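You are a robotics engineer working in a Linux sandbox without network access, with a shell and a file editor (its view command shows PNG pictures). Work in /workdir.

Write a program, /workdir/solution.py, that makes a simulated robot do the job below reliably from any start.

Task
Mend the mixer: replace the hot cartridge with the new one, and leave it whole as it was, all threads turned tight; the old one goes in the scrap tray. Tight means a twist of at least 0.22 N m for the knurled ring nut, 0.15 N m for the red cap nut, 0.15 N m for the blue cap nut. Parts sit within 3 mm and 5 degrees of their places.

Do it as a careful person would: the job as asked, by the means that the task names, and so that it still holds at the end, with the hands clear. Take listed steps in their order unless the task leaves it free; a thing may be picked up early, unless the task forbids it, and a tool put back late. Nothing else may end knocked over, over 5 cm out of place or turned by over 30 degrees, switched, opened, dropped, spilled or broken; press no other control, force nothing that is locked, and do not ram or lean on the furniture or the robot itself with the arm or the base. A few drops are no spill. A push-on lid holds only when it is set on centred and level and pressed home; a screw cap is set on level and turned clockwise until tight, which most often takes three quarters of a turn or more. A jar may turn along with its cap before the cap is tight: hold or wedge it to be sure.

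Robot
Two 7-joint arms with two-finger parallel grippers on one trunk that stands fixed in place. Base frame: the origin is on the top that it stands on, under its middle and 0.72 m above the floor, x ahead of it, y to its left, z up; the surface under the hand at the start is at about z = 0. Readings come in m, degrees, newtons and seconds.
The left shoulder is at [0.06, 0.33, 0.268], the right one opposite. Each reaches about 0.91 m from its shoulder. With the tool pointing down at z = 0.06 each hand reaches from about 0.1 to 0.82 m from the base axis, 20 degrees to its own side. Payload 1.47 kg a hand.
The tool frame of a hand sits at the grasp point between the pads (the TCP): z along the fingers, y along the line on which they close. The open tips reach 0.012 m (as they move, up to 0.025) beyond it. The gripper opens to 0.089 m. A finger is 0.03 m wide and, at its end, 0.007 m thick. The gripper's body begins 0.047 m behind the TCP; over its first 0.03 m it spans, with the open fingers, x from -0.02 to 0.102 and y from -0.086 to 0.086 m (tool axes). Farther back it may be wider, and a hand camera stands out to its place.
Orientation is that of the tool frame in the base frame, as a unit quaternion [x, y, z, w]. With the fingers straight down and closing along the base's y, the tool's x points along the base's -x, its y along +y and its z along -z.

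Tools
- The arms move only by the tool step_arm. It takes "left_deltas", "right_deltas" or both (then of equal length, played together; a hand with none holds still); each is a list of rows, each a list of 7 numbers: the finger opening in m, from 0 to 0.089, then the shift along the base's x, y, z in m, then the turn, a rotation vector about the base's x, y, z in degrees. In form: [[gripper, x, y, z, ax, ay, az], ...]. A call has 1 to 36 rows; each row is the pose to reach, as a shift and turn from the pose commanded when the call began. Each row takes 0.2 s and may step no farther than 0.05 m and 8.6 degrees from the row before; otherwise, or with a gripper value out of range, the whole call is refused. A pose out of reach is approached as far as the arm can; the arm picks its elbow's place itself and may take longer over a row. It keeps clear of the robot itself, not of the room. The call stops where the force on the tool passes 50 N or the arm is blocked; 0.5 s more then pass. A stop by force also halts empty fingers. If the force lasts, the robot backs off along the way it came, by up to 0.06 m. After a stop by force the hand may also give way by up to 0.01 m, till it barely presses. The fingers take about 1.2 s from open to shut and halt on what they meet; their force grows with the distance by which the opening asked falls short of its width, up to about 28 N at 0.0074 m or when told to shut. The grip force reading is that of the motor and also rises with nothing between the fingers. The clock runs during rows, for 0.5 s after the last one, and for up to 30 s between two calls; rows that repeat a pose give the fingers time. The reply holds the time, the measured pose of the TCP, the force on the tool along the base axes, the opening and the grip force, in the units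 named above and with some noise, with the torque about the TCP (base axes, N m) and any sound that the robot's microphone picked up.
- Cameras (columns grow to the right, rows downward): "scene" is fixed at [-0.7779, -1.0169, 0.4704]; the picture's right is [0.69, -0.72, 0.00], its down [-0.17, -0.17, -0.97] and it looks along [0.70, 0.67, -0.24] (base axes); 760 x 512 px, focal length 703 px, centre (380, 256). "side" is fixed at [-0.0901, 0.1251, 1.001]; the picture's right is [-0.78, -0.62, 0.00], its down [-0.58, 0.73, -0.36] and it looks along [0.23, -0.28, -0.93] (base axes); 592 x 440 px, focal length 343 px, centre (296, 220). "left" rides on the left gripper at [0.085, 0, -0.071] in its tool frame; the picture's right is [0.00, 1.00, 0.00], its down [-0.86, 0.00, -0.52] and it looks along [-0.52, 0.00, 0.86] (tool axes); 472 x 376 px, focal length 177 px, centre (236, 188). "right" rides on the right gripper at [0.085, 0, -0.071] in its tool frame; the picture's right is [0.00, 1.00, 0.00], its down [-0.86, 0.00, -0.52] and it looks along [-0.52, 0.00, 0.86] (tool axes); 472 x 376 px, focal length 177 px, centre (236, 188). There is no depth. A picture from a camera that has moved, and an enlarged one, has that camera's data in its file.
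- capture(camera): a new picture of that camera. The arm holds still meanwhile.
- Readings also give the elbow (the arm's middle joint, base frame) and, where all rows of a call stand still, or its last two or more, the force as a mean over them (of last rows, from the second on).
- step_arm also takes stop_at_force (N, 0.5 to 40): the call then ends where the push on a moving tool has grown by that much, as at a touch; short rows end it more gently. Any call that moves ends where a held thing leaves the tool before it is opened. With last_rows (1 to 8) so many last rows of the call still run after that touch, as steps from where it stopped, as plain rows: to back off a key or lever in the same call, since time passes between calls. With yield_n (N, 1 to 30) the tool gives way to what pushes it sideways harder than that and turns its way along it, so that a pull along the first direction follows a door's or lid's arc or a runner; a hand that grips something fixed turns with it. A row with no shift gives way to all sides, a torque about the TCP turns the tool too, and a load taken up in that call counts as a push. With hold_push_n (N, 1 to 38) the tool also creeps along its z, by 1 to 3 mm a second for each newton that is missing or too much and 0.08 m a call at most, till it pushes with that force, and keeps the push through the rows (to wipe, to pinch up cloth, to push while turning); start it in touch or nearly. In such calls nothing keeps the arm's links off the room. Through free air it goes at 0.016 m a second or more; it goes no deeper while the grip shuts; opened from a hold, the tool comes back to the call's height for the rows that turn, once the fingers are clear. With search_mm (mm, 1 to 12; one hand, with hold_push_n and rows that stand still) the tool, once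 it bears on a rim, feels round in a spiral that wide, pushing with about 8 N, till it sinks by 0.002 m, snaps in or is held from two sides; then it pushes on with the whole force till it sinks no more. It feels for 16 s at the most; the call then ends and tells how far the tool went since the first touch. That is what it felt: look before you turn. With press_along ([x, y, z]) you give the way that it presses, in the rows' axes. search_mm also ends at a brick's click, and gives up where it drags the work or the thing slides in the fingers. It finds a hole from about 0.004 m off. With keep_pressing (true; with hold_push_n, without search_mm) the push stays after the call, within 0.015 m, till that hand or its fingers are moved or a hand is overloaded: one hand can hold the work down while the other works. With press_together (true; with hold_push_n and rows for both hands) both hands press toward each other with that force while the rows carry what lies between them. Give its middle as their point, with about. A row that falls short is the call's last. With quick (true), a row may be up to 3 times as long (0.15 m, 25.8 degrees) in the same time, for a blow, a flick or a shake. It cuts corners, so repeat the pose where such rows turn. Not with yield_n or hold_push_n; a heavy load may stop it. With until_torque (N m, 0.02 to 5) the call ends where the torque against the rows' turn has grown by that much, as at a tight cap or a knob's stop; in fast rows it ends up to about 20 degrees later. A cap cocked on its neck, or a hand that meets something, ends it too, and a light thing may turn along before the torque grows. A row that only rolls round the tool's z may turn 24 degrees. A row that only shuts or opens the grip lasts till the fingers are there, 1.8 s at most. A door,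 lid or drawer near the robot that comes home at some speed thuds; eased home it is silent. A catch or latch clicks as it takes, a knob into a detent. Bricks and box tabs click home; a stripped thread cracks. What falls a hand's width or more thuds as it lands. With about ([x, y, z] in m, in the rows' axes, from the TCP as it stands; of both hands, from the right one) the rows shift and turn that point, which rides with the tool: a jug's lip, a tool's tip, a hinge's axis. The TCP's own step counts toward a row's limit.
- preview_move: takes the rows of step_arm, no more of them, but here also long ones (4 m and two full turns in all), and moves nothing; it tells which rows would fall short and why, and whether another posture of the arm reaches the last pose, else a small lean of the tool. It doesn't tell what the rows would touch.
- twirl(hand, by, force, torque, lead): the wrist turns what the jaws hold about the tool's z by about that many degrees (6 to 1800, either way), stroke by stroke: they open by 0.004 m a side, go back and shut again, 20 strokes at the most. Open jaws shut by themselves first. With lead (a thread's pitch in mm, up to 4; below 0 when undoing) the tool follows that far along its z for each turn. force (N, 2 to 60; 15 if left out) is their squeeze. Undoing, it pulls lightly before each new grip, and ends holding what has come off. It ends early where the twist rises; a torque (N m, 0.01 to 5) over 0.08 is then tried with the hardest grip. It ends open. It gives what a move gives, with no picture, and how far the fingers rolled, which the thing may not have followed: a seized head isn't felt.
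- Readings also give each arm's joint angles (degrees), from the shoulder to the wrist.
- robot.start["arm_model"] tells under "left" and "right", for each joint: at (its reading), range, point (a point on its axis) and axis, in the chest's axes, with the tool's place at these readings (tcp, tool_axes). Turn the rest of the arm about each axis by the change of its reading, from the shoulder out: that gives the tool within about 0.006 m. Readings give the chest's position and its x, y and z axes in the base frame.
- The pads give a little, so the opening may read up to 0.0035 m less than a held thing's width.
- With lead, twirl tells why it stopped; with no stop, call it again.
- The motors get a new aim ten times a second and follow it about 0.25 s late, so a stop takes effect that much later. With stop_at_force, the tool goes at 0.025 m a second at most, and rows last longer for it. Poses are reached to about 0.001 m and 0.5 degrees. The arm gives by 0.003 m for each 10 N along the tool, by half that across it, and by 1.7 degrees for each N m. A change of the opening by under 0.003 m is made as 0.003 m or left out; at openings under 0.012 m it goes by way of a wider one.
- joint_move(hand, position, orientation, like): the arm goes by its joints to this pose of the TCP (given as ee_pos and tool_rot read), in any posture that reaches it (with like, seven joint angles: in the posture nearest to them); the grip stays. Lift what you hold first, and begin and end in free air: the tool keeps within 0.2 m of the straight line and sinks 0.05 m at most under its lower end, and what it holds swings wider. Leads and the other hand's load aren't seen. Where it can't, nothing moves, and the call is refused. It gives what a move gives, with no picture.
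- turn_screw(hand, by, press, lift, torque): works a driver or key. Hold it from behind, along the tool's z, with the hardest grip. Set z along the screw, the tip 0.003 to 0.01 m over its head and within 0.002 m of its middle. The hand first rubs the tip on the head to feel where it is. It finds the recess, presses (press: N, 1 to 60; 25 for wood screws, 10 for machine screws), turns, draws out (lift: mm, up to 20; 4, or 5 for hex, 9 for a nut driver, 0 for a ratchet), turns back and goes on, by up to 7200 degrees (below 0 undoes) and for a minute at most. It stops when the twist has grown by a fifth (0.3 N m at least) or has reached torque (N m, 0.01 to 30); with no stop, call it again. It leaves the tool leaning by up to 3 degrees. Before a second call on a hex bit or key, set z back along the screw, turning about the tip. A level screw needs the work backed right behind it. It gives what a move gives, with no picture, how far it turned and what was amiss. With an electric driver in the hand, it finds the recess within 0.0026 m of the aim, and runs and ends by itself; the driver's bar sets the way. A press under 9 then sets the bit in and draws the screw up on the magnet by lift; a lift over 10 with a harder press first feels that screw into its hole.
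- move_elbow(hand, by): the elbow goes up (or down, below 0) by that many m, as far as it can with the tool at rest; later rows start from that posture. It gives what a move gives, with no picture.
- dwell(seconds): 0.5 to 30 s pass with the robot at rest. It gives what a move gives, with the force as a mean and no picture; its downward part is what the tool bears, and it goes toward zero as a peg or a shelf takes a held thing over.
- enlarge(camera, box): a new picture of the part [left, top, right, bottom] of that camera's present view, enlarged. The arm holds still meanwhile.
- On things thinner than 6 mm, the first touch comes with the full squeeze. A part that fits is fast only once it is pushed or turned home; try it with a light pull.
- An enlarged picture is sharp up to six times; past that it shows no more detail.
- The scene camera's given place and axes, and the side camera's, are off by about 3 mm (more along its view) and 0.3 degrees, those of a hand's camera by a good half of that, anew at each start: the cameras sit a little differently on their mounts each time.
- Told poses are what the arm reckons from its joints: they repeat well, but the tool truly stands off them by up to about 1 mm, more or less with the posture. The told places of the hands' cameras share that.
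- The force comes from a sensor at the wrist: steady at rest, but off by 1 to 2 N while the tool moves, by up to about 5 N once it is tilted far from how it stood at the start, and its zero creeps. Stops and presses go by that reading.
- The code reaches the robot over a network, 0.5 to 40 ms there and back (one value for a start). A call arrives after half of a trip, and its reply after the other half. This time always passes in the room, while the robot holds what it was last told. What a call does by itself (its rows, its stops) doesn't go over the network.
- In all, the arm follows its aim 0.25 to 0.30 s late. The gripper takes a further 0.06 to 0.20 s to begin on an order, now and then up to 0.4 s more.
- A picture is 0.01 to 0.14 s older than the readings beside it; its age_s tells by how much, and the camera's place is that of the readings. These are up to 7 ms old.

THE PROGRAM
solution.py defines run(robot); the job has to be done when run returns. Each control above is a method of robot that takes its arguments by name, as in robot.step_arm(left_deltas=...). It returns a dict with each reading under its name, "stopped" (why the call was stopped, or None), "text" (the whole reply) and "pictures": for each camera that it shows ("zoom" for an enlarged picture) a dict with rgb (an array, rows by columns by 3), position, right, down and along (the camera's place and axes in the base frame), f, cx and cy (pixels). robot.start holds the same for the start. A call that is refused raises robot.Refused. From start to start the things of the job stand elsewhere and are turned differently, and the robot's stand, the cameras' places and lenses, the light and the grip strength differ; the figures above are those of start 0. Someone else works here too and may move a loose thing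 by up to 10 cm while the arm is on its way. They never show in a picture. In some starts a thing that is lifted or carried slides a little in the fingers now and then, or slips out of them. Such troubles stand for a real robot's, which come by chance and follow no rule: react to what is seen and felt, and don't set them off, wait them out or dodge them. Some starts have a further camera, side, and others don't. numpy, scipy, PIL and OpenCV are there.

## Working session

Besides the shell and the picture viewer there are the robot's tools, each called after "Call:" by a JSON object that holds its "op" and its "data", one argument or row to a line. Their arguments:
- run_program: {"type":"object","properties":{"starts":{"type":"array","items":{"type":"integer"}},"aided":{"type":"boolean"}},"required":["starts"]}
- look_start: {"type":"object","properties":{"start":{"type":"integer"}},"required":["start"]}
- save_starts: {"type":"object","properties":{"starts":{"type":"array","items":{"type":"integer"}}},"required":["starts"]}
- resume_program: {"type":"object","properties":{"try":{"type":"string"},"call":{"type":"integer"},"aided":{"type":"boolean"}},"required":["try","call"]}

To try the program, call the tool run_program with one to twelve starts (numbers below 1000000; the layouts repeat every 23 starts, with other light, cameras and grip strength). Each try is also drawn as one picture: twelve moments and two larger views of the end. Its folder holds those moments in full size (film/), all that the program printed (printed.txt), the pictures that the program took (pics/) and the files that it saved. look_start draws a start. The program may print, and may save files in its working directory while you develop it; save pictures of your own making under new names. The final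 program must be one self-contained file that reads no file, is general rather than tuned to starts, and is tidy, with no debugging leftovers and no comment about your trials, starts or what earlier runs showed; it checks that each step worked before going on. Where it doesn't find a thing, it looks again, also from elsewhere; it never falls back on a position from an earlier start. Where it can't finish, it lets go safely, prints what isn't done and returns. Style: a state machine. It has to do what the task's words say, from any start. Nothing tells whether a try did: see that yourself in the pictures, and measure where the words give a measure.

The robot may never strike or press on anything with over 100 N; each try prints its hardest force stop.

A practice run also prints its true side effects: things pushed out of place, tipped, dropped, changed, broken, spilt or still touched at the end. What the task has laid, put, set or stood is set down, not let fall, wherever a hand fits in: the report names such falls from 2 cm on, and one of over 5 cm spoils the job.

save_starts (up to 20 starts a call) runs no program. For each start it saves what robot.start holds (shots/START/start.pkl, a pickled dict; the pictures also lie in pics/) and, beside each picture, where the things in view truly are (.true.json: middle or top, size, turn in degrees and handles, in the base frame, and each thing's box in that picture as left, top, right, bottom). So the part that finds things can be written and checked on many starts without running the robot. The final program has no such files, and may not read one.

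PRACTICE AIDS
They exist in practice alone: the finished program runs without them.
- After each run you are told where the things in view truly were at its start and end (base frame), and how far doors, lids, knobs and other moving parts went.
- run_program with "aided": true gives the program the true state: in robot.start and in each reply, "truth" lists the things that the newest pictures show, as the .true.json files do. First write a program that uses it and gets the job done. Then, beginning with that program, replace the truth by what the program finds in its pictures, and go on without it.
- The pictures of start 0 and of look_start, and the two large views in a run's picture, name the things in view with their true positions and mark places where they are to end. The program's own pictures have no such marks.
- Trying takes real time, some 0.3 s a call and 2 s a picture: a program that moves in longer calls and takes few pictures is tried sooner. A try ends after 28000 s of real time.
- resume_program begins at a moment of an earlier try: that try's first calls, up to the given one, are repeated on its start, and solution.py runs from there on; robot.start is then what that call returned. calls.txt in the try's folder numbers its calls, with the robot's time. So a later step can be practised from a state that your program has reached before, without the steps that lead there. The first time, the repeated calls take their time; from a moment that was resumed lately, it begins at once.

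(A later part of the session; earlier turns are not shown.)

```bash
cd /workdir && cat src/g_mender.py | head -520
```

```text
# ---------------------------------------------------------------------------- the state machine

SAFE_HEIGHT = .40
UNSEEN = [Block([(UP * .3, UP), (vec(.15, 0, 0), vec(-1, 0, 0))]),
          *(Block([(edge, -edge)]) for edge in (vec(.61, 0, 0), vec(0, .56, 0), vec(0, -.65, 0)))]
BEHIND, ASIDE = vec(-160, 25, 0, 70, 0, 85), vec(-20, -30, 0, 110, 0, 100)     # joints 1 to 6 of an idle arm
HOVER = .05
DRAG_WAY = (HOVER, 0), (HOVER, 1), (.01, 1), (0, .5), (0, 1), (0, 0)     # how far back, and what share of the shift
ELBOW_ROOM = .04        # kept free round a part that is set aside
THREAD_TURN, MOST_TURN = 1260, 2880     # degrees that take a nut off its thread, as a rule and at the most
MOST_SETBACKS, MOST_STEPS = 16, 160     # in one job, and in all


class State(enum.Enum):
    SURVEY = enum.auto()
    NEXT_JOB = enum.auto()
    GAUGE = enum.auto()
    UNSCREW = enum.auto()
    LIFT_OFF = enum.auto()
    SET_DOWN = enum.auto()
    SCRAP = enum.auto()
    PICK_UP = enum.auto()
    MAKE_ROOM = enum.auto()
    DRAG = enum.auto()
    FIT = enum.auto()
    SEAT = enum.auto()
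    TIGHTEN = enum.auto()
    ALIGN = enum.auto()
    SEARCH = enum.auto()
    RECOVER = enum.auto()
    WITHDRAW = enum.auto()
    DONE = enum.auto()


class Goal(enum.Enum):
    READY = "stand ready"
    GAUGED = "feel for"
    ASIDE = "take off"
    SCRAPPED = "scrap"
    MOVED = "clear away"
    FITTED = "fit"
    ALIGNED = "straighten"


def ready_pose(arm):
    """High over the bench, with a view of the half on the arm's side."""
    return Pose(vec(.25, -.25 * SIDE[arm.hand], SAFE_HEIGHT), attitude(0))


class Mender:
    """Works through a list of jobs. Each state is the method of that name and tells the next state."""

    def __init__(self, robot):
        self.rig = Rig(robot)
        self.eyes = Eyes(self.rig)
        self.parts = cap, lever, shroud, ring_nut, old, new = make_parts()
        self.jobs = [(Goal.READY, new), (Goal.GAUGED, cap),
                     *((Goal.ASIDE, part) for part in (cap, lever, shroud, ring_nut)), (Goal.SCRAPPED, old),
                     *((Goal.FITTED, part) for part in (new, ring_nut, shroud, lever)),
                     (Goal.ALIGNED, lever), (Goal.FITTED, cap), (Goal.ALIGNED, lever)]
        self.worker = self.arm = self.rig.arms["right"]    # the arm for the valves, and the one now at work
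        self.mixer = self.tray = self.work_zone = None
        self.setbacks = self.steps = 0
        self.bad_spots = []     # where, in this job, a part has been picked up or could not be put

    def run(self):
        state = State.SURVEY
        while state is not State.DONE:
            try:
                state = getattr(self, state.name.lower())()
            except Setback as setback:
                print(f"{state.name}: {setback}")
                self.setbacks += 1
                state = State.DONE if state is State.WITHDRAW else State.RECOVER
        for goal, part in self.jobs:
            print(f"Not done: {goal.value} the {part.name}, which is {part.place.value}.")
        if not self.jobs:
            print("The mixer is mended.")

    @property
    def goal(self):
        return self.jobs[0][0]

    @property
    def part(self):
        return self.jobs[0][1]

    def note(self, part, place, pose=None):
        """Keeps track of where a part is, and of the room that it takes up there."""
        part.place, part.pose = place, pose or part.pose
        self.rig.solids[part.name] = [] if place in (Place.IN_HAND, Place.LOST) else part.solids(part.pose)

    def note_left_on_valve(self, part):
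        """A cartridge may have stuck on its way, and a nut that was to come off may still hang on its thread."""
        if part.push_fit:
            self.note(part, Place.PROUD, part.home.raised(PUSH_FIT))
        else:
            self.note(part, Place.SCREWED if part.tight and self.goal is Goal.ASIDE else Place.ON_VALVE, part.loose)

    def place_mixer(self, mixer):
        self.mixer = mixer
        self.rig.solids.update(mixer=mixer_solids(mixer), neck=[neck_solid(mixer)], walls=bench_limits(mixer))
        for part in self.parts:
            part.home = mixer.carrying(standing(UP * part.seat, 180 if part.rod else 0))
        for part in self.parts[:-1]:
            self.note(part, part.place, part.home)

    def job_done(self):
        self.jobs.pop(0)
        self.setbacks, self.bad_spots = 0, []
        for arm in self.rig.arms.values():
            arm.shunned.clear()
        return State.NEXT_JOB

    # States

    def survey(self):
        for arm in self.rig.arms.values():
            arm.go(Pose(vec(arm.aim.at[:2], SAFE_HEIGHT), arm.aim.axes))
        self.rig.solids["unseen"] = UNSEEN
        for arm in self.rig.arms.values():
            arm.travel(ready_pose(arm).moved(vec(.03, .05 * SIDE[arm.hand], 0) * self.setbacks))
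            arm.stowed = False
        mixer, self.tray, leaflet, rack = self.eyes.survey()
        if not (mixer and self.tray and leaflet):
            raise Setback("the mixer, the tray and the leaflet are not all to be seen")
        self.rig.solids.update(unseen=[], tray=tray_solids(self.tray), leaflet=leaflet_solids(leaflet),
                               rack=rack_solids(rack) if rack else [])
        self.place_mixer(mixer)
        cap, new, middle = self.parts[0], self.parts[-1], mixer.world(vec(0, -VALVE_SPACING / 2, 0))
        near, self.worker = sorted(self.rig.arms.values(), key=lambda arm: length(shoulder(arm.hand) - middle))
        pose = best_of(self.eyes.spot(new, arm, arm.aim.at, .4) for arm in (near, self.worker)).sure
        self.note(new, Place.ON_BENCH if pose else Place.LOST, pose or standing(vec(.25, middle[1], 0)))
        self.engage(self.worker)
        self.go_and_view(mixer.world(UP * CAP_TOP), .2)
        mixer = self.eyes.mixer(self.worker, mixer, cap)
        if not mixer:
            raise self.unseen("hot valve")
        self.place_mixer(mixer)
        self.plan_work()
        return State.NEXT_JOB

    def next_job(self):
        self.steps += 1
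        if not self.jobs or self.steps > MOST_STEPS or self.setbacks > MOST_SETBACKS:
            return State.WITHDRAW
        goal, part = self.jobs[0]
        if part.place is Place.LOST:
            return State.SEARCH
        if part.place is Place.ON_BENCH:
            settled = goal is Goal.ASIDE or goal is Goal.READY and self.stands_ready(part)
            return self.job_done() if settled else State.PICK_UP
        if part.place is Place.IN_HAND:
            return State.SCRAP if goal is Goal.SCRAPPED else State.SET_DOWN
        if part.place is Place.IN_TRAY:
            return self.job_done()
        if part.place is Place.PROUD:
            return State.SEAT
        if goal is Goal.GAUGED:
            return State.GAUGE
        if goal is Goal.ALIGNED:
            return State.ALIGN
        if goal is Goal.FITTED and part.tight and part.place is Place.ON_VALVE:
            return State.TIGHTEN
        return State.UNSCREW if part.place is Place.SCREWED else State.LIFT_OFF

    def gauge(self):
        """Finds the valve by touch, which is finer than by sight, and corrects the camera by that."""
        cap, arm = self.part, self.worker
        self.come_to_valve(cap)
        self.feel_axis(cap)
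        arm.let_go(cap.ease)
        self.back_off(cap)
        error = (cap.home.at - self.mixer.at) * (1, 1, 0)
        self.eyes.correct(arm, error)
        self.place_mixer(self.mixer.moved(error))
        self.plan_work()
        return self.job_done()

    def unscrew(self):
        part, reach = self.part, self.part.reach
        self.come_to_valve(part)
        if not part.undone:
            self.feel_axis(part)
        if part.undone > MOST_TURN:
            raise Setback(f"the {part.name} does not come off its thread")
        for _ in range(int(np.ceil(max(150, THREAD_TURN - part.undone) / (reach.high - reach.low)))):
            self.regrip(part, reach.low)
            self.turn(part, reach.high)
            part.undone += reach.high - reach.low
        return State.LIFT_OFF

    def lift_off(self):
        part, arm = self.part, self.worker
        self.come_to_valve(part)
        self.regrip(part, part.reach.middle, part.loose)
        start, rise = arm.aim, part.lifted.at - part.loose.at
        if part.place is Place.SCREWED and arm.glide(start.raised(.006), .002, stop_at_force=6):
            arm.let_go(part.ease)
            return State.UNSCREW
        arm.load = Load(part, start.inverse().carrying(part.loose), part.width, part.gape)
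        part.proud = 0.0
        self.note(part, Place.IN_HAND)
        if not arm.work(UP * .005, lambda gain, push: gain > .002 and push < 3):
            arm.let_go(part.ease)
            self.note_left_on_valve(part)
            raise Setback(f"the {part.name} sits fast")
        arm.go(start.moved(rise), .008)
        return State.NEXT_JOB

    def set_down(self):
        part = self.part
        self.park()
        self.look_at(part)
        return self.job_done() if self.goal is Goal.MOVED else State.NEXT_JOB

    def scrap(self):
        part, arm = self.part, self.arm
        self.go_and_view(self.tray.at, .3)
        tray = self.eyes.tray(arm, self.tray)
        if not tray:
            raise self.unseen("tray")
        self.tray, self.rig.solids["tray"] = tray, tray_solids(tray)
        side = arm.load.pose.inverse().axes[:, 0] * (1, 1, 0)
        beds = [laid(part, self.tray.world(UP * TRAY_FLOOR) - heading(yaw) * shift, side, yaw, lean)
                for lean in (75, 68, 60, 52, 45, 0) for yaw in range(0, 360, 15) for shift in (0, .007, .014)]
        beds = [bed for bed in beds if np.all(np.abs(self.tray.local(bed.at))[:2] < TRAY_SIZE[:2] / 2 - .02)]
        best = arm.easiest([self.way_down(arm, bed) for bed in beds], arm.load.width + .009,
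                           costs=np.array([bed.axes[2, 2] / 40 for bed in beds]))
        if best is None:
            return State.SET_DOWN
        self.put(beds[best])
        self.note(part, Place.IN_TRAY, beds[best])
        arm.go(arm.aim.raised(HOVER + TRAY_SIZE[2]))
        self.go_and_view(tray.at, .22)
        if not self.eyes.in_tray(part, arm, tray):
            self.note(part, Place.LOST)
            raise self.unseen(part.name)
        return State.NEXT_JOB

    def pick_up(self):
        part = self.part
        arm = self.picker(part)
        if not arm:
            return State.MAKE_ROOM
        self.engage(arm)
        self.look_at(part)
        pick = self.plan_pick(part, arm, part.pose)
        if not pick:
            return State.NEXT_JOB
        pose = part.pose.carrying(pick.grip)
        hover = pose.moved(pick.back)
        arm.set_grip(pick.gape)
        with arm.attempt(pose):
            arm.travel(hover)
            if not self.eyes.still_there(part, arm):
                self.eyes.doubts.append((part, part.middle))
                raise Setback(f"the {part.name} is not where it was seen")
            if arm.feel_toward(pose, force=5) > .003:
                arm.glide(hover, .01)
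                raise Setback(f"the fingers met something on their way to the {part.name}")
            arm.set_grip(0)
            if not arm.holds(pick.width):
                arm.set_grip(pick.gape)
                arm.glide(hover, .01)
                self.eyes.doubts.append((part, part.middle))
                raise Setback(f"the fingers did not close on the {part.name}")
        arm.load = Load(part, pick.grip.inverse(), pick.width, pick.gape)
        self.eyes.doubts.clear()
        self.bad_spots.append((part.middle, .035))
        self.note(part, Place.IN_HAND)
        arm.go(hover, .01)
        return State.FIT if self.goal is Goal.FITTED and pick.use is Use.FIT else State.NEXT_JOB

    def make_room(self):
        """Has a neighbour that keeps the hands from a part cleared away."""
        part = self.part
        for other in self.neighbours(part):
            with self.rig.without(other.name):
                helps = self.picker(part)
            if helps and self.picker(other):
                self.jobs.insert(0, (Goal.MOVED, other))
                return State.NEXT_JOB
        return State.DRAG

    def drag(self):
        """Draws a part out of a corner with the tips of the shut fingers."""
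        part = self.part
        plan = self.plan_drag(part)
        if not plan:
            for arm in self.rig.arms.values():
                arm.shunned.clear()
            self.eyes.doubts.append((part, part.middle))
            self.note(part, Place.LOST)
            raise Setback(f"neither hand gets at the {part.name}")
        arm, touch, shift = plan
        inward = touch.axes[:, 2]
        self.engage(arm)
        arm.set_grip(0)
        with arm.attempt(touch):
            arm.travel(touch.moved(inward * -HOVER))
            self.note(part, Place.LOST, part.pose.moved(shift))
            if arm.feel_toward(touch.moved(inward * .0025)) < .01:
                arm.glide(arm.aim.moved(shift - UP * .001), .004, stop_at_force=10)
            arm.go(arm.aim.moved(inward * -HOVER), .01)
        arm.set_grip(part.gape)
        self.setbacks += 1
        return State.NEXT_JOB

    def fit(self):
        part, arm = self.part, self.worker
        grip = part.grip(part.reach.middle, part.reach.tilt)
        arm.load = Load(part, grip.inverse(), part.width, part.gape)
        seated = part.loose.carrying(grip)
        arm.travel(part.lifted.carrying(grip))
        for _ in range(4):
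            if arm.feel_toward(seated.raised(-.003)) < .003 + part.leeway:
                break
            arm.play([(arm.aim, 0)] * 2, hold_push_n=8, search_mm=4, press_along=(-UP).tolist())
            seated = Pose(vec(arm.pose.at[:2], seated.at[2]), seated.axes)
        else:
            arm.go(Pose(vec(arm.aim.at[:2], part.lifted.carrying(grip).at[2]), arm.aim.axes), .008)
            raise Setback(f"the {part.name} does not go onto its seat")
        if not part.tight:
            self.press_down(seated, 6)
        arm.let_go(part.ease)
        self.note(part, Place.PROUD if part.push_fit else Place.ON_VALVE, part.home)
        if part.tight:
            return State.TIGHTEN
        self.back_off(part)
        return State.SEAT if part.push_fit else self.job_done()

    def seat(self):
        """Pushes on the stem of a cartridge with the shut fingers, and feels that it is down at its height."""
        part, arm = self.part, self.worker
        self.engage(arm)
        home = part.home.carrying(grip_pose(UP * part.height, part.reach.middle, part.reach.tilt, 0))
        hover = home.raised(PUSH_FIT + TRAVEL_ROOM)
        arm.travel(hover)
        arm.set_grip(0)
        there = arm.feel_toward(home.raised(-.007)) > .003
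        seated = there and self.press_down(home, 12)
        part.proud = 0.0 if seated or not there else arm.pose.at[2] - home.at[2]
        self.note(part, Place.ON_VALVE if there else Place.LOST, part.loose)
        arm.go(hover)
        arm.set_grip(part.ease)
        if not seated:
            raise Setback(f"the {part.name} is not home in the valve")
        return self.job_done() if self.goal is Goal.FITTED else State.LIFT_OFF

    def tighten(self):
        part = self.part
        self.come_to_valve(part)
        part.undone = min(part.undone, THREAD_TURN)
        tight = self.screw_home(part)
        self.worker.let_go(part.ease)
        self.note(part, Place.SCREWED)
        self.back_off(part)
        if not tight or part.undone > .6 * THREAD_TURN:
            part.undone = THREAD_TURN
            raise Setback(f"the {part.name} has not run home on its thread")
        part.undone = 0.0
        return self.job_done()

    def align(self):
        lever, cap = self.part, self.parts[0]
        for attempt in range(5):
            self.go_and_view(lever.home.world(vec(lever.rod / 3, 0, ROD_HEIGHT)), .2)
            yaw = self.eyes.rod_yaw(lever, self.worker)
            if yaw is None:
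                raise self.unseen("rod of the lever")
            askew = wrap(yaw - bearing(lever.home.axes[:, 0]))
            if abs(askew) < (3.5 if cap.place is Place.SCREWED else 2):
                if attempt and cap.place is Place.SCREWED:
                    self.note(cap, Place.ON_VALVE)
                    self.jobs.append((Goal.FITTED, cap))
                return self.job_done()
            self.come_to_valve(lever)
            self.regrip(lever, lever.reach.middle)
            self.turn(lever, lever.reach.middle - np.clip(askew, -15, 15))
            self.worker.let_go(lever.ease)
            self.back_off(lever)
        raise Setback("the lever does not stay straight")

    def search(self):
        """Looks for a lost part: near where it was last, and then all over the bench."""
        part = self.part
        last = vec(part.pose.at[:2], 0)
        near = [last + heading(yaw) * shift for shift in (0, .15) for yaw in range(0, 360 if shift else 1, 90)]
        far = [self.mixer.world(vec(x, y - VALVE_SPACING / 2, 0)) for x in (0, .22, .44) for y in np.linspace(-.54, .54, 5)]
        far.sort(key=lambda point: length(point - last))
        best = best_of([])
        for points, arm in product((near, far), (self.arm, self.arm.other)):
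            if best.score < LIKELY:
                self.engage(arm)
                for point in points:
                    if best.score < CERTAIN:
                        best = best_of([best, self.look_for(part, point, .16)])
        if best.sure:
            self.note(part, self.place_of(best.pose), best.pose)
            for other in self.neighbours(part):
                self.note(other, other.place, self.look_for(other, other.middle, .08).sure)
            return State.NEXT_JOB
        if not self.eyes.doubts:
            self.setbacks = MOST_SETBACKS
        self.eyes.doubts.clear()
        raise Setback(f"the {part.name} is nowhere to be seen")

    def recover(self):
        arm = self.arm
        if self.work_zone is None:
            return State.SURVEY if self.setbacks <= 2 else State.DONE
        if arm.load and not arm.holds(arm.load.width):
            part, last = arm.load.part, arm.pose.carrying(arm.load.pose)
            arm.let_go(arm.load.gape)
            self.note(part, Place.LOST, last)
            if length((last.at - part.home.at)[:2]) < .006:
                self.note_left_on_valve(part)
        elif not arm.load and not arm.grip:
            arm.set_grip(self.part.gape)
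        if self.setbacks <= MOST_SETBACKS:
            self.rise(arm)
        return State.NEXT_JOB

    def withdraw(self):
        arm = self.arm
        if arm.load:
            self.park()
        self.rise(arm)
        arm.travel(ready_pose(arm))
        return State.DONE

    # Choosing arms, grips and places

    def engage(self, arm):
        """Sets an arm to work, with the other one out of its way."""
        self.arm, idle = arm, arm.other
        if not idle.stowed:
            idle.travel(ready_pose(idle))
            idle.take_posture(vec(ASIDE if idle is self.worker else BEHIND, np.clip(idle.posture[6], -120, 120)))
            idle.stowed = True
        if arm.stowed:
            arm.stowed = False
            arm.travel(ready_pose(arm))

    def finisher(self):
        """The arm that takes the part to where the job wants it."""
        if self.goal is not Goal.SCRAPPED:
            return self.worker
        return min(self.rig.arms.values(), key=lambda arm: length(shoulder(arm.hand) - self.tray.at))

    def picker(self, part):
        """The arm that takes a part from the bench, or None."""
        finisher = self.finisher()
        return next((arm for uses in ([Use.FIT, Use.STAND], [Use.SHIFT], [Use.FREE]) for arm in (finisher, finisher.other)
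                     if self.plan_pick(part, arm, part.pose, uses) and self.view(arm, part.middle, .2)), None)

    def neighbours(self, part):
        """The other parts that lie on the bench near a part, the nearest first."""
        others = {length(other.pose.at - part.pose.at): other for other in self.parts
                  if other is not part and other.place is Place.ON_BENCH}
        return [others[distance] for distance in sorted(others) if distance < .15]

    def place_of(self, pose):
        inside = np.all(np.abs(self.tray.local(pose.at))[:2] < TRAY_SIZE[:2] / 2)
        return Place.IN_TRAY if inside and self.goal is Goal.SCRAPPED else Place.ON_BENCH

    def plan_reach(self, part):
        """The widest swing that the hand has round a part on a valve, at the least tilt that will do."""
        yaws = np.arange(0, 360, 5.0)
        wanted = 100 if part.tight else 30 if part.rod else 15
        self.rig.solids["rod"] = part.solids(part.home)[1:] if part.rod else []
        reaches = []
        for tilt in (0, 6, 12, 18, 21, 24):
            ways = [[pose.carrying(part.grip(yaw, tilt)) for pose in (part.home, part.lifted)] for yaw in yaws]
            slack = np.min([self.worker.slack_along(ways, opening, ignore=[part.name for part in self.parts])[0]
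                            for opening in (part.width, part.ease)], axis=0)
            blocked = np.flatnonzero(np.tile(slack < .0015, 2))
            widest = np.argmax(np.diff(blocked))
            low, high = 5.0 * (blocked[widest] + 1), 5.0 * (blocked[widest + 1] - 1)
            surplus = max(0, high - low - wanted) / 2
            if high >= low:
                reaches.append(Reach(tilt, low + surplus, high - surplus))
        del self.rig.solids["rod"]
        best = max(reaches, key=lambda reach: reach.high - reach.low - reach.tilt * .6, default=None)
        if best is None or part.tight and best.high - best.low < 20:
            raise Setback(f"the hand has no room at the {part.name}")
        return best

    def grips(self, part, pose, use):
        """The grips on a part that are good for a use, each with the part's width there and its cost."""
        yaws, up = np.arange(0, 360, 10.0), pose.axes[2]
        if part.rod and abs(up[1]) > .9:
            return [(grip, part.height, 0) for grip in part.face_grips(up) if use is Use.FREE]
        if use is Use.FREE:
            own = part.solids(standing(np.zeros(3)))
            return [(grip, width, cost) for grip, width, cost in part.odd_grips(up)
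                    if gap(placed(finger_balls(width + .003), *stacked([grip])), own) > 0]
        if up[2] > .999 and use is Use.FIT:
            return [(part.grip(yaw, part.reach.tilt), part.width, 0) for yaw in ([part.reach.middle] if part.rod else yaws)]
        if up[2] > .7:
            return [(part.grip(yaw, tilt), part.width, tilt / 10000) for yaw in yaws for tilt in (0, 20, 40)
                    if use is Use.STAND]
        if use is Use.FIT or use is Use.STAND and up[2] < -.7:
            return []
        if up[2] < -.7:
            return [(part.turning_grip(up, heading(yaw), .5, roll), part.width, 0) for yaw in yaws for roll in (0, 180)]
        next_up = turn(unit(np.cross(UP, up)) * part.steady) @ UP
        shares = (.5, .4, .3, .2, 0, -.2, -.25, -.3, -.35, -.45)
        shares = shares[2:] if use is Use.SHIFT else shares[:4 if part.steady else 2]
        holds = [part] if use is Use.STAND else [part, replace(part, hold=.004, width=2 * part.radius)]
        return [(hold.turning_grip(up, next_up, share, roll), hold.width, rank / 500)
                for hold in holds for rank, share in enumerate(shares) for roll in (0, 180)]

    def plan_pick(self, part, arm, pose, uses=tuple(Use)):
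        """How an arm takes a part from the bench, with a grip for the best use that there is room for."""
        for use in uses:
            grips = self.grips(part, pose, use) if use is not Use.FIT or arm is self.worker else []
            for width in sorted({width for _, width, _ in grips}):
                gape = width + .008 if use is Use.FREE else part.gape
```

```bash
cd /workdir && sed -n 520,830p src/g_mender.py
```

```text
                gape = width + .008 if use is Use.FREE else part.gape
                picks = [(Pick(grip, back, width, gape, use), cost) for grip, held, cost in grips
                         if held == width for back in (UP * HOVER, pose.carrying(grip).axes[:, 2] * -HOVER)]
                picks = list(compress(picks, self.comes_free(part, pose, [pick.back for pick, _ in picks])))
                ways = [[pose.carrying(pick.grip).moved(pick.back * share) for share in (1, .5, 0)] for pick, _ in picks]
                best = arm.easiest(ways, gape, costs=np.array([cost for _, cost in picks])) if picks else None
                if best is not None:
                    return picks[best][0]
        return None

    def comes_free(self, part, pose, shifts):
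        """Along which of the shifts a part gets away from what stands by it."""
        balls = part.balls(pose)
        steps = np.pad(shifts, ((0, 0), (0, 1)))[:, None, None] * np.linspace(.1, 1, 10)[:, None, None]
        ways = (balls + steps).reshape(len(shifts), -1, 4)
        return np.all([gap(ways, [solid]) > min(gap(balls, [solid]), 0) - .003
                       for solid in self.rig.things(part.name)], axis=0)

    def touches(self, part, count=5000):
        """Places and axes of the tool, drawn at random, at which the shut fingers have come down on or by a part."""
        dice, balls, own = self.rig.dice, part.balls(part.pose), part.solids(part.pose)
        things = [solid for solid in self.rig.things(part.name) if gap(balls, [solid]) < HOVER]
        axes = np.array([turn(heading(side) * tilt) @ attitude(yaw)
                         for side, tilt, yaw in dice.uniform(0, (360, 50, 360), (count, 3))])
        at = dice.choice(balls[:, :3], count) + dice.normal(0, part.radius, (count, 3)) - axes[:, :, 2] * .08
        for _ in range(14):
            fingers = placed(finger_balls(0), at, axes)
            at += axes[:, :, 2] * np.minimum(gap(fingers, own), gap(fingers, things) - LEAST_TIP_ROOM)[:, None]
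        near = np.abs(gap(fingers, own)) < .004
        return at[near], axes[near]

    def gains(self, part, shifts):
        """How much room is won round a part by each of the shifts."""
        probes, things = part.balls(part.pose)[:, :3] + UP * .04, self.rig.things("table", part.name) + TRUNK
        rooms = np.array([np.min([solid.distance(probes + shift) for solid in things], axis=0).mean()
                          for shift in (0, *shifts)])
        free = self.comes_free(part, part.pose, shifts) & self.eyes.on_bench(part.middle + 3 * shifts)
        return np.maximum(rooms[1:] - rooms[0], 0) * free

    def plan_drag(self, part):
        """The arm, the pose in which it touches a part, and the shift that wins the most room; or None.

        Fingers behind a part are surer to take it along than fingers on top of it.
        """
        shifts = np.array([heading(yaw) * far for far in (.012, .025, .045) for yaw in range(0, 360, 15)])
        at, axes = self.touches(part)
        fingers, own = placed(finger_balls(0), at, axes), part.solids(part.pose)
        apart = gap(fingers, own)
        behind, above = ((apart - np.array([gap(fingers + vec(way, 0) * .002, own) for way in ways])) / .002
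                         for ways in (unit(shifts), [-UP]))
        merits = self.gains(part, shifts)[:, None] * (behind + .35 * above * (apart < .0005) - .1)
        for arm in (self.finisher(), self.finisher().other):
            with self.rig.without(part.name):
                scores = merits * (arm.hand_slack(at, axes, 0) >= 0)
                pairs = zip(*np.unravel_index(np.argsort(-scores, axis=None)[:3000], scores.shape))
                drags = [(Pose(at[j], axes[j]), shifts[i], scores[i, j]) for i, j in pairs if scores[i, j] > .0003]
                ways = [[touch.moved(shift * share - touch.axes[:, 2] * back) for back, share in DRAG_WAY]
                        for touch, shift, _ in drags]
                best = arm.easiest(ways, 0, costs=-3 * np.array([score for *_, score in drags])) if ways else None
            if best is not None:
                return arm, *drags[best][:2]
        return None

    def plan_work(self):
        """Plans the reach to each part on the valve, and the room that the working hand sweeps there."""
        for part in self.parts:
            part.reach = self.plan_reach(part)
        poses = [pose.carrying(part.grip(yaw, part.reach.tilt)) for part in self.parts
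                 for pose in (part.home, part.lifted) for yaw in np.linspace(part.reach.low, part.reach.high, 5)]
        frames = link_frames(self.worker.hand, solve_postures(self.worker.hand, poses)[0])
        hand = np.vstack([finger_balls(.05)[::4], palm_balls(.05)])
        balls = np.concatenate([placed(hand, *frames[-1]), arm_balls(self.worker.hand, frames, (4, 5))], axis=1)
        self.work_zone = Balls(balls.reshape(-1, 4))

    def out_of_the_way(self, part, pose):
        return gap(part.balls(pose), [self.work_zone]) > TRAVEL_ROOM + .01

    def stands_ready(self, part):
        """Whether a part stands out of the way of the work, and where the working hand can take it."""
        return self.out_of_the_way(part, part.pose) and self.plan_pick(part, self.worker, part.pose, [Use.FIT])

    def way_down(self, arm, pose):
        """The poses of the tool that lower the held part to a pose."""
        tool = pose.carrying(arm.load.pose.inverse())
        return [tool.raised(HOVER), tool.raised(HOVER / 2), tool]

    def plan_spot(self, part):
        """A free place on the bench for the held part, from which it can be taken on: how to put it
        there, on its foot if the grip allows, and how it will then rest."""
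        arm, finisher = self.arm, self.finisher()
        spots = self.eyes.bare_spots()
        balls = np.column_stack([spots + UP * .01, np.full(len(spots), ELBOW_ROOM + part.radius)])[:, None, :]
        room = gap(balls, self.rig.things("table"))
        costs = length(spots - self.mixer.at) + length(spots - vec(arm.aim.at[:2], 0)) - 4 * np.minimum(room, ELBOW_ROOM)
        costs += sum(length((spots - point)[:, :2]) < reach for point, reach in self.bad_spots)
        spots = spots[room > 0][np.argsort(costs[room > 0])]
        grip, gape = arm.load.pose.inverse(), arm.load.gape
        side = grip.axes @ (vec(0, 0, -1) if abs(grip.axes[2, 2]) < .99 else vec(1, 0, 0))
        for lean in (0, part.steady, 90, 180):
            use = Use.FIT if finisher is self.worker and lean < 45 else Use.STAND if lean <= 90 else Use.SHIFT
            tool = laid(part, np.zeros(3), side, 0, lean).carrying(grip)
            if tool.axes[2, 2] > -.25 or placed(finger_balls(gape), *stacked([tool]))[0, :, 2].min() < .0045:
                continue
            for spot, yaws in product(spots[::2], np.split(np.arange(0, 360, 15), 4 if lean == 90 else 1)):
                poses = [laid(part, spot, side, yaw, lean) for yaw in yaws]
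                poses = [pose for pose in poses if self.out_of_the_way(part, pose)]
                ways = [self.way_down(arm, pose) for pose in poses]
                best = arm.easiest(ways, gape, roomy=True) if ways else None
                if best is None:
                    continue
                rest = poses[best] if lean > 45 else standing(spot, bearing(poses[best].axes[:, 0]))
                if self.plan_pick(part, finisher, rest, [use]):
                    return poses[best], rest
        raise Setback(f"there is no free place for the {part.name}")

    # Looking

    def view(self, arm, point, distance, sides=tuple(product(range(0, 360, 20), (0, 25, 50)))):
        """A pose with the hand's camera on one of the sides (yaw, slant) of a point, or None.

        It is as nearly straight over the point as there is room for.
        """
        for far in (distance, distance + .1):
            poses = [view_pose(point, yaw, slant, far) for yaw, slant in sides]
            best = arm.easiest([[pose] for pose in poses], arm.opening, roomy=True,
                               costs=np.array([slant / 2000 for _, slant in sides]))
            if best is not None:
                return poses[best]
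        return None

    def go_and_view(self, point, distance):
        pose = self.view(self.arm, point, distance)
        if not pose:
            raise Setback("the camera does not get there")
        with self.arm.attempt(pose):
            self.arm.travel(pose)

    def look_for(self, part, point, reach):
        """The best sighting of a part within reach of a point, if the camera gets there."""
        try:
            self.go_and_view(point, .3)
        except Setback:
            return best_of([])
        return self.eyes.spot(part, self.arm, point, reach)

    def unseen(self, name):
        """The setback of not seeing a thing. The next look will be from elsewhere."""
        self.arm.shunned.append(self.arm.aim)
        return Setback(f"the {name} is not to be seen")

    def look_at(self, part):
        """Makes sure just how a part stands."""
        self.go_and_view(part.middle, .2)
        pose = self.eyes.locate(part, self.arm, part.middle).sure
        self.note(part, self.place_of(pose) if pose else Place.LOST, pose)
        if not pose:
            self.eyes.doubts.append((part, part.middle))
            raise self.unseen(part.name)
        if part.cupped and abs(pose.axes[2, 2]) < .7:
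            self.look_at_end(part)

    def look_at_end(self, part):
        """Makes sure which way round a lying part is, if the camera gets a clear view of an end."""
        sides = [(bearing(part.pose.axes[:, 2]) + end + off, 50) for end in (0, 180) for off in (0, -15, 15, -30, 30)]
        screens = self.rig.things(part.name)
        sides = [(yaw, slant) for yaw, slant in sides
                 if in_sight(part.middle[None], view_pose(part.middle, yaw, slant, .2).world(CAMERA_MOUNT), screens)]
        pose = sides and self.view(self.arm, part.middle, .2, sides)
        if pose:
            with self.arm.attempt(pose):
                self.arm.travel(pose)
            self.note(part, part.place, self.eyes.end_on(part, self.arm))

    # Handling

    def put(self, pose):
        """Lowers the held part to a pose until the bench bears it, and lets go."""
        arm, part = self.arm, self.arm.load.part
        hover, _, down = self.way_down(arm, pose)
        with arm.attempt(down):
            arm.travel(hover)
            if arm.feel_toward(down.raised(-.008)) > .008 + .02:
                raise Setback(f"something is in the way of the {part.name}")
        by_its_faces = arm.load.width == part.height
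        arm.let_go(arm.load.gape)
        if by_its_faces:
            arm.glide(arm.aim.moved(arm.aim.axes[:, 2] * -.02), .004)

    def park(self):
        part = self.arm.load.part
        pose, rest = self.plan_spot(part)
        self.bad_spots.append((pose.at, .07))
        self.put(pose)
        self.bad_spots.pop()
        self.note(part, Place.ON_BENCH, rest)
        self.back_off(part)

    def back_off(self, part):
        """Takes the open fingers straight up, clear of a part."""
        top = self.over_valve(part) if part.place is not Place.ON_BENCH else self.arm.aim.at[2] + HOVER
        if self.arm.glide(Pose(vec(self.arm.aim.at[:2], top), self.arm.aim.axes)):
            raise Setback(f"the hand met something over the {part.name}")

    def over_valve(self, part):
        return part.lifted.carrying(part.grip(0, part.reach.tilt)).at[2]

    def rise(self, arm):
        """Takes a hand that is low among things straight up, as far as there is room for it."""
        for _ in range(8):
            here, above = ([[arm.aim.raised(height)]] for height in (0, .015))
            if arm.slack_along(here, arm.opening, room=TRAVEL_ROOM)[0][0] >= 0:
                return
            if arm.slack_along(above, arm.opening, ignore=[part.name for part in self.parts])[0][0] < -.004:
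                return
            arm.glide(above[0][0], .008)

    def come_to_valve(self, part):
        """Brings the open fingers down round a part on a valve, unless they are there."""
        self.engage(self.worker)
        arm, grip = self.worker, part.grip(part.reach.middle, part.reach.tilt)
        if length(part.home.local(arm.aim.world(UP * tip_reach(part.width))) - UP * part.hold) < .016:
            return
        arm.set_grip(part.ease + .004)
        arm.travel(part.lifted.carrying(grip))
        if arm.feel_toward(part.loose.carrying(grip), force=5) > .003:
            raise Setback(f"the fingers met something on their way to the {part.name}")

    def arc(self, part, yaw, pose):
        """The tool's poses on the way round a part on a valve, from where the hand is to a yaw."""
        now = bearing(part.home.axes.T @ self.worker.aim.axes[:, 1]) + 90
        now = part.reach.middle + wrap(now - part.reach.middle)
        count = max(1, int(np.ceil(abs(yaw - now) / (ROW_TURN - .4))))
        return [pose.carrying(part.grip(y, part.reach.tilt)) for y in np.linspace(now, yaw, count + 1)[1:]]

    def go_round(self, part, yaw, pose, then=()):
        """Opens the fingers and takes them round a part on a valve, and then to further openings."""
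        arm, opening = self.worker, max(self.worker.grip, part.ease)
        arc = self.arc(part, yaw, pose)
        steps = [(pose, opening) for pose in [arm.aim] + arc + arc[-1:]] + [(arc[-1], last) for last in then]
        if arm.play(steps, about=part.home.at + UP * part.hold):
            raise Setback(f"the hand met something at the {part.name}")

    def regrip(self, part, yaw, pose=None):
        """Takes hold of a part on a valve anew, from the side of yaw."""
        self.go_round(part, yaw, pose or part.home, then=[0])
        if not self.worker.holds(part.width):
            if part.place is Place.ON_VALVE and self.worker.opening < part.width:
                self.note(part, Place.LOST)
            raise Setback(f"the fingers did not close on the {part.name}")

    def turn(self, part, yaw, **options):
        """Turns the part that the fingers hold on a valve. Tells why it stopped, or None."""
        arc = self.arc(part, yaw, part.home)
        return self.worker.play([(pose, 0) for pose in arc + arc[-1:]], about=part.home.at + UP * part.hold,
                                **options)

    def feel_axis(self, part):
        """Finds the valve's axis: from whatever side the fingers grip a nut, it lies midway between them."""
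        arm = self.worker
        for _ in range(4):
            normals, offsets = [], []
            for yaw in (part.reach.high, part.reach.low):
                self.go_round(part, yaw, part.home, then=[0])
                if abs(arm.opening - part.width) > .007:
                    raise Setback(f"the fingers did not close on the {part.name}")
                normals.append(arm.pose.axes[:2, 1])
                offsets.append((arm.pose.world(UP * tip_reach(part.width)) - part.home.at) @ arm.pose.axes[:, 1])
            shift = vec(np.linalg.solve(normals, offsets), 0)
            for other in self.parts:
                if other.seat <= part.seat:
                    other.home = other.home.moved(shift)
            if length(shift) < .0007:
                return

    def press_down(self, pose, force):
        """Pushes what is on the valve down. Tells whether the hand has come to a pose, and bears there with a force."""
        arm, level = self.worker, pose.at[2] + .002
        return arm.work(UP * -.004, lambda gain, push: gain < .0008 and push > force and arm.pose.at[2] < level)

    def screw_home(self, part):
        """Turns a nut clockwise until it bears well over the twist it needs. Tells whether it does."""
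        reach, last = part.reach, 0.0
        while part.undone > -540:
            self.regrip(part, reach.high)
            part.undone -= reach.high - reach.low
            if self.turn(part, reach.low, until_torque=part.tight):
                twist = self.wrench(part, part.tight * 1.5 + .03)
                if twist >= part.tight * 1.5 + .03 or min(twist, last) >= part.tight * 1.15:
                    return True
                last = twist
        return False

    def wrench(self, part, enough):
        """Takes a new grip on a nut and turns it little by little. Tells the greatest twist it bore."""
        arm, most = self.worker, 0.0
        self.go_round(part, part.reach.high, part.home)
        rest = arm.twist(part.home.at)
        self.regrip(part, part.reach.high)
        for yaw in np.arange(part.reach.high - 3, part.reach.low, -3):
            self.turn(part, yaw)
            most = max(most, arm.twist(part.home.at) - rest)
            if most >= enough:
                break
        return most


def run(robot):
    Mender(robot).run()
```

```bash
cd /workdir && cat src/c_arm.py
```

```text
# ------------------------------------------------------------------------------ the arms' moves

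WIDE_OPEN = 0.089
MAX_ROWS = 36
ROW_TURN = 8.4
FINGER_ROOM, PALM_ROOM, LINK_ROOM, BODY_ROOM = .001, .005, .02, .021
TRAVEL_ROOM, AMPLE_SLACK = .018, .012
JOINT_PLAY = 1.0
TUCKED = vec(-45, 0, 125, 0, 100)       # joints 2 to 6, with the hand drawn in and up
MOST_PUSH, SIDE_GIVE = 36.0, .00025     # N; m for each N


class Setback(Exception):
    """A step has not gone as it should."""


class Declined(Setback):
    """The robot has refused a call."""


class Slipped(Setback):
    """What the hand held has left it."""


class Rig:
    """The robot, its newest readings, and the solids that stand in its way, by name."""

    def __init__(self, robot):
        self.robot, self.reading = robot, robot.start
        self.solids = {"table": [Block([(vec(0, 0, 0), UP)])], "robot's feet": FEET}
        self.arms = {hand: Arm(self, hand) for hand in SIDE}
        self.dice = np.random.default_rng(0)

    def things(self, *left_out):
        return [solid for name, solids in self.solids.items() if name not in left_out for solid in solids]

    @contextmanager
    def without(self, name):
        """Lets plans be made as if a thing were not there."""
        solids = self.solids.pop(name)
        yield
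        self.solids[name] = solids

    def call(self, control, **arguments):
        try:
            return getattr(self.robot, control)(**arguments)
        except self.robot.Refused as refusal:
            raise Declined(f"{control} was refused: {refusal}") from refusal

    def move(self, control, **arguments):
        self.reading = self.call(control, **arguments)
        return self.reading["stopped"]


class Arm:
    def __init__(self, rig, hand):
        self.rig, self.hand = rig, hand
        self.grip = WIDE_OPEN
        self.load = None
        self.stowed = False
        self.shunned = []       # poses that it has failed to get to
        self.aim = self.pose    # the pose last commanded, from which rows count

    def read(self, name):
        return np.array(self.rig.reading[f"{self.hand}_{name}"], float)

    @property
    def pose(self):
        return Pose(self.read("ee_pos"), Rotation.from_quat(self.read("tool_rot")).as_matrix())

    @property
    def posture(self):
        return self.read("joint angles")

    @property
    def opening(self):
        return float(np.clip(self.read("opening"), 0, WIDE_OPEN))

    @property
    def force(self):
        return self.read("ft_force")

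    @property
    def other(self):
        return self.rig.arms["left" if self.hand == "right" else "right"]

    def twist(self, about):
        """The torque on the tool about the upright line through a point."""
        return self.read("moment")[2] + np.cross(self.pose.at - about, self.force)[2]

    def balls(self):
        frames = link_frames(self.hand, self.posture)
        tool = np.vstack([finger_balls(self.opening), palm_balls(self.opening)])
        return np.vstack([arm_balls(self.hand, frames, LINK_BALLS)[0], placed(tool, *frames[-1])[0][::3]])

    # Planning

    def obstacles(self, ignore, room):
        """The things on the bench and the robot's body, with the other arm unless that will make way."""
        other = self.other.balls()[:None if room or self.other.stowed else 2]
        return self.rig.things(*ignore), TRUNK + [Balls(other)]

    def hand_slack(self, at, axes, opening, ignore=(), room=0.0):
        """How much more room than it needs the hand has in each pose: below 0 it is too near."""
        things, body = self.obstacles(ignore, room)
        tips = finger_balls(opening)
        if self.load and room:
            tips = np.vstack([tips, self.load.part.balls(self.load.pose)])
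        fingers, palm = placed(tips, at, axes), placed(palm_balls(opening), at, axes)
        return np.min([gap(fingers, things) - max(FINGER_ROOM, room), gap(palm, things) - max(PALM_ROOM, room),
                       gap(np.hstack([fingers[:, ::3], palm]), body) - BODY_ROOM - room / 2], axis=0)

    def link_slack(self, postures, opening, ignore=(), room=0.0):
        """The same for the links of the arm in each posture."""
        things, body = self.obstacles(ignore, room)
        frames = link_frames(self.hand, postures)
        links, own = arm_balls(self.hand, frames, (2, 3, 4, 5)), arm_balls(self.hand, frames, (0, 1))
        outer = np.hstack([placed(palm_balls(opening), *frames[-1]), links[:, -8:]])
        folded = length(outer[:, :, None, :3] - own[:, None, :, :3]) - outer[:, :, None, 3] - own[:, None, :, 3]
        return np.min([gap(links, things) - LINK_ROOM, gap(links, body) - BODY_ROOM - room / 2,
                       folded.min(axis=(1, 2)) - BODY_ROOM], axis=0)

    def slack(self, postures, opening, room=0.0):
        return np.minimum(self.hand_slack(*link_frames(self.hand, postures)[-1], opening, room=room),
                          self.link_slack(postures, opening, room=room))

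    def slack_along(self, ways, opening, ignore=(), room=0.0):
        """The least slack on each of several ways (lists of poses), and the posture at each one's start.

        Joints need some play too, a degree of which counts as a millimetre.
        """
        slack, postures = np.ones(len(ways)), np.zeros((len(ways), 7))
        for check_links in (False, True):
            for step in reversed(range(len(ways[0]))):
                left = np.flatnonzero(slack >= 0)
                poses = [ways[k][step] for k in left]
                if not poses:
                    break
                if check_links:
                    postures[left], reached = solve_postures(self.hand, poses)
                    play = np.minimum(postures[left] - JOINT_LOW, JOINT_HIGH - postures[left]).min(axis=1)
                    found = np.minimum(np.where(reached, (play - JOINT_PLAY) / 1000, -1),
                                       self.link_slack(postures[left], opening, ignore, room))
                else:
                    found = self.hand_slack(*stacked(poses), opening, ignore, room)
                slack[left] = np.minimum(slack[left], found)
        return slack, postures

    def easiest(self, ways, opening, costs=0.0, roomy=False):
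        """The number of the way that has ample room and is quickest to get to, or None.

        With roomy, a way has to start where there is room to travel.
        """
        slack, postures = self.slack_along(ways, opening)
        slack[[any(way[-1].apart(pose) < .015 for pose in self.shunned) for way in ways]] = -1
        if roomy and slack.max() >= 0:
            slack[slack >= 0] = np.minimum(slack[slack >= 0], self.slack(postures[slack >= 0], opening, TRAVEL_ROOM))
        effort = length(postures - self.posture) / 30000 + costs
        merit = np.where(slack >= 0, np.minimum(slack, AMPLE_SLACK) - effort, -np.inf)
        return int(np.argmax(merit)) if slack.max() >= 0 else None

    def route(self, goal):
        """Postures that lead to the goal, clear of everything. A load is kept as low as it can be."""
        ends = link_frames(self.hand, np.array([self.posture, goal]))[-1][0]
        for headroom in (.025, .08, 1) if self.load else (1,):
            way = self.route_under(ends[:, 2].max() + headroom, goal)
            if way:
                return way
        raise Setback(f"the {self.hand} arm finds no clear way")

    def route_under(self, ceiling, goal):
        start, dice = self.posture, self.rig.dice
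        least = min(0, *self.slack(np.array([start, goal]), self.opening, room=TRAVEL_ROOM)) - .002

        def low(postures):
            return link_frames(self.hand, postures)[-1][0][:, 2] < ceiling

        def clear(a, b):
            steps = np.linspace(a, b, int(np.abs(a - b).max() / 2.5) + 2)
            return low(steps).all() and self.slack(steps, self.opening, room=TRAVEL_ROOM).min() >= least

        if clear(start, goal):
            return [goal]
        from_start, from_goal = [], []
        for spread, tuck in ((6, 0), (10, 0), (14, 0), (6, .5), (3, 1), (20, 0), (30, .3), (45, 0)):
            vias = start + (goal - start) * dice.uniform(0, 1, (1500, 1))
            vias[:, 1:6] += (TUCKED - vias[:, 1:6]) * tuck
            vias = np.clip(vias + dice.normal(0, spread, vias.shape), JOINT_LOW, JOINT_HIGH)
            vias = vias[low(vias)][:200]
            vias = vias[self.slack(vias, self.opening, room=1.5 * TRAVEL_ROOM) >= 0] if len(vias) else []
            for via in sorted(vias, key=lambda v: length(v - start) + length(v - goal))[:15]:
                out, back = clear(start, via), clear(via, goal)
                if out and back:
                    return [via, goal]
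                for other in (from_goal if out else from_start if back else [])[-4:]:
                    if clear(via, other):
                        return [via, other, goal] if out else [other, via, goal]
                if out or back:
                    (from_start if out else from_goal).append(via)
        return None

    def legs(self, start, end):
        """The way between two postures, cut into legs along which the tool goes nearly straight."""
        track = link_frames(self.hand, np.linspace(start, end, 13))[-1][0]
        bow = length(track - np.linspace(track[0], track[-1], 13)).max()
        sag = min(track[0, 2], track[-1, 2]) - track[:, 2].min()
        if bow < .12 and sag < .025 and np.abs(end - start).max() < 150:
            return [end]
        middle = (start + end) / 2
        return self.legs(start, middle) + self.legs(middle, end)

    # Moving

    def move(self, control, **arguments):
        stopped = self.rig.move(control, **arguments)
        if self.load and ("left the tool" in (stopped or "") or not self.holds(self.load.width)):
            self.aim = self.pose
            raise Slipped(f"the {self.load.part.name} slipped from the fingers")
        return stopped

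    @contextmanager
    def attempt(self, pose):
        """Wraps the steps that lead to a pose, so that another one is chosen if they go wrong."""
        try:
            yield
        except Setback:
            self.shunned.append(pose)
            raise

    def holds(self, width):
        return width - min(.0045, width / 2) < self.opening < width + .003

    def take_posture(self, goal):
        """Goes through free air to a posture, or at least to the pose that the tool has in it."""
        for _ in range(6):
            way = []
            for via in self.route(goal):
                way += self.legs(way[-1] if way else self.posture, via)
            while way:
                posture = way.pop(0)
                if not self.swing(posture):
                    if np.abs(posture - self.posture).max() > 40:
                        way[:0] = [(self.posture + posture) / 2, posture]
                        continue
                    self.trace(posture)
                if way and np.abs(posture - self.posture).max() > 20:
                    break
            else:
                return
        raise Setback(f"the {self.hand} arm does not get through")

    def swing(self, posture):
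        """Moves the joints straight to a posture. Near its own body the robot declines to."""
        pose = tool_pose(self.hand, posture)
        try:
            stopped = self.move("joint_move", hand=self.hand, position=pose.at.tolist(), like=posture.tolist(),
                                orientation=Rotation.from_matrix(pose.axes).as_quat().tolist())
        except Declined:
            return False
        self.aim = self.pose if stopped else pose
        if stopped:
            raise Setback(stopped)
        return True

    def trace(self, posture):
        """Takes the tool along the way that it would go if the joints went straight to a posture."""
        poses = [self.aim]
        for step in np.linspace(self.posture, posture, 4)[1:]:
            poses += self.line(poses[-1], tool_pose(self.hand, step), .035)
        stopped = self.play([(pose, self.grip) for pose in poses[1:]])
        if stopped:
            raise Setback(stopped)

    def travel(self, pose):
        """Goes through free air to a pose."""
        postures, reached = solve_postures(self.hand, [pose])
        if not reached[0]:
            raise Setback(f"the {self.hand} arm does not reach there")
        self.take_posture(postures[0])

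    def rows(self, steps, about=None):
        """The rows of step_arm for steps of (pose, opening)."""
        start = self.aim
        point = start.local(start.at if about is None else about)
        return [vec(opening, pose.world(point) - start.world(point), turn_between(start.axes, pose.axes)).tolist()
                for pose, opening in steps]

    def play(self, steps, about=None, **options):
        """Runs through the steps in one call. Tells why it stopped, or None."""
        options[f"{self.hand}_deltas"] = self.rows(steps, about)
        if about is not None:
            options["about"] = (about - self.aim.at).tolist()
        track = [self.aim] + [pose for pose, _ in steps]
        stopped = self.move("step_arm", **options)
        self.aim, self.grip = steps[-1]
        if stopped and "row's line" in stopped:
            track = [a.toward(b, share) for a, b in zip(track, track[1:]) for share in np.linspace(0, 1, 11)]
            self.aim = min(track, key=self.pose.apart)
        elif stopped or "hold_push_n" in options or self.pose.apart(self.aim) > .012 and length(self.force) < 5:
            self.aim = self.pose
        return stopped

    def line(self, start, end, stride):
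        count = max(length(end.at - start.at) / stride, length(turn_between(start.axes, end.axes)) / ROW_TURN)
        count = max(1, int(np.ceil(count)))
        return [start.toward(end, (k + 1) / count) for k in range(count)]

    def glide(self, pose, stride=.025, **options):
        """Goes straight to a pose, stride a row. Tells why it stopped, or None."""
        poses = self.line(self.aim, pose, stride)
        for first in range(0, len(poses), MAX_ROWS):
            stopped = self.play([(p, self.grip) for p in poses[first:first + MAX_ROWS]], **options)
            if stopped:
                return stopped
        return None

    def go(self, pose, stride=.025):
        """Goes straight to a pose, with nothing expected in the way."""
        if self.glide(pose, stride) or self.pose.apart(pose) > .004:
            raise Setback(f"the {self.hand} hand did not get where it was sent")

    def feel_toward(self, pose, force=4):
        """Creeps toward a pose until the hand bears on something. Tells how far short of it that is."""
        stops = []
        while len(stops) < 6 and self.glide(pose, .004, stop_at_force=force):
            stops.append(self.pose.at)
            if len(stops) > 1 and length(stops[-1] - stops[-2]) < .001:
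                break
        return length(pose.at - self.pose.at)

    def work(self, step, done):
        """Works something tight along step by step, keeping to the line but giving way to what pushes the hand aside.

        Goes on until done(gain of the last step, push) or the greatest push. Tells whether it is done.
        """
        way, rest, start, finished = unit(step), self.force, self.pose.at, False
        for _ in range(24):
            before = self.pose.at
            aside = (self.force - rest) * SIDE_GIVE + (start - before) * .7
            self.play([(self.aim.moved(step + aside - way * (aside @ way)), self.grip)] * 3)
            push = (rest - self.force) @ way
            finished = done((self.pose.at - before) @ way, push)
            if finished or push > MOST_PUSH:
                break
        self.play([(self.pose, self.grip)] * 2)
        return finished

        self.grip = opening
        self.move("step_arm", **{f"{self.hand}_deltas": [[opening, 0, 0, 0, 0, 0, 0]]})

    def let_go(self, opening):
        self.load = None
        self.set_grip(opening)
```

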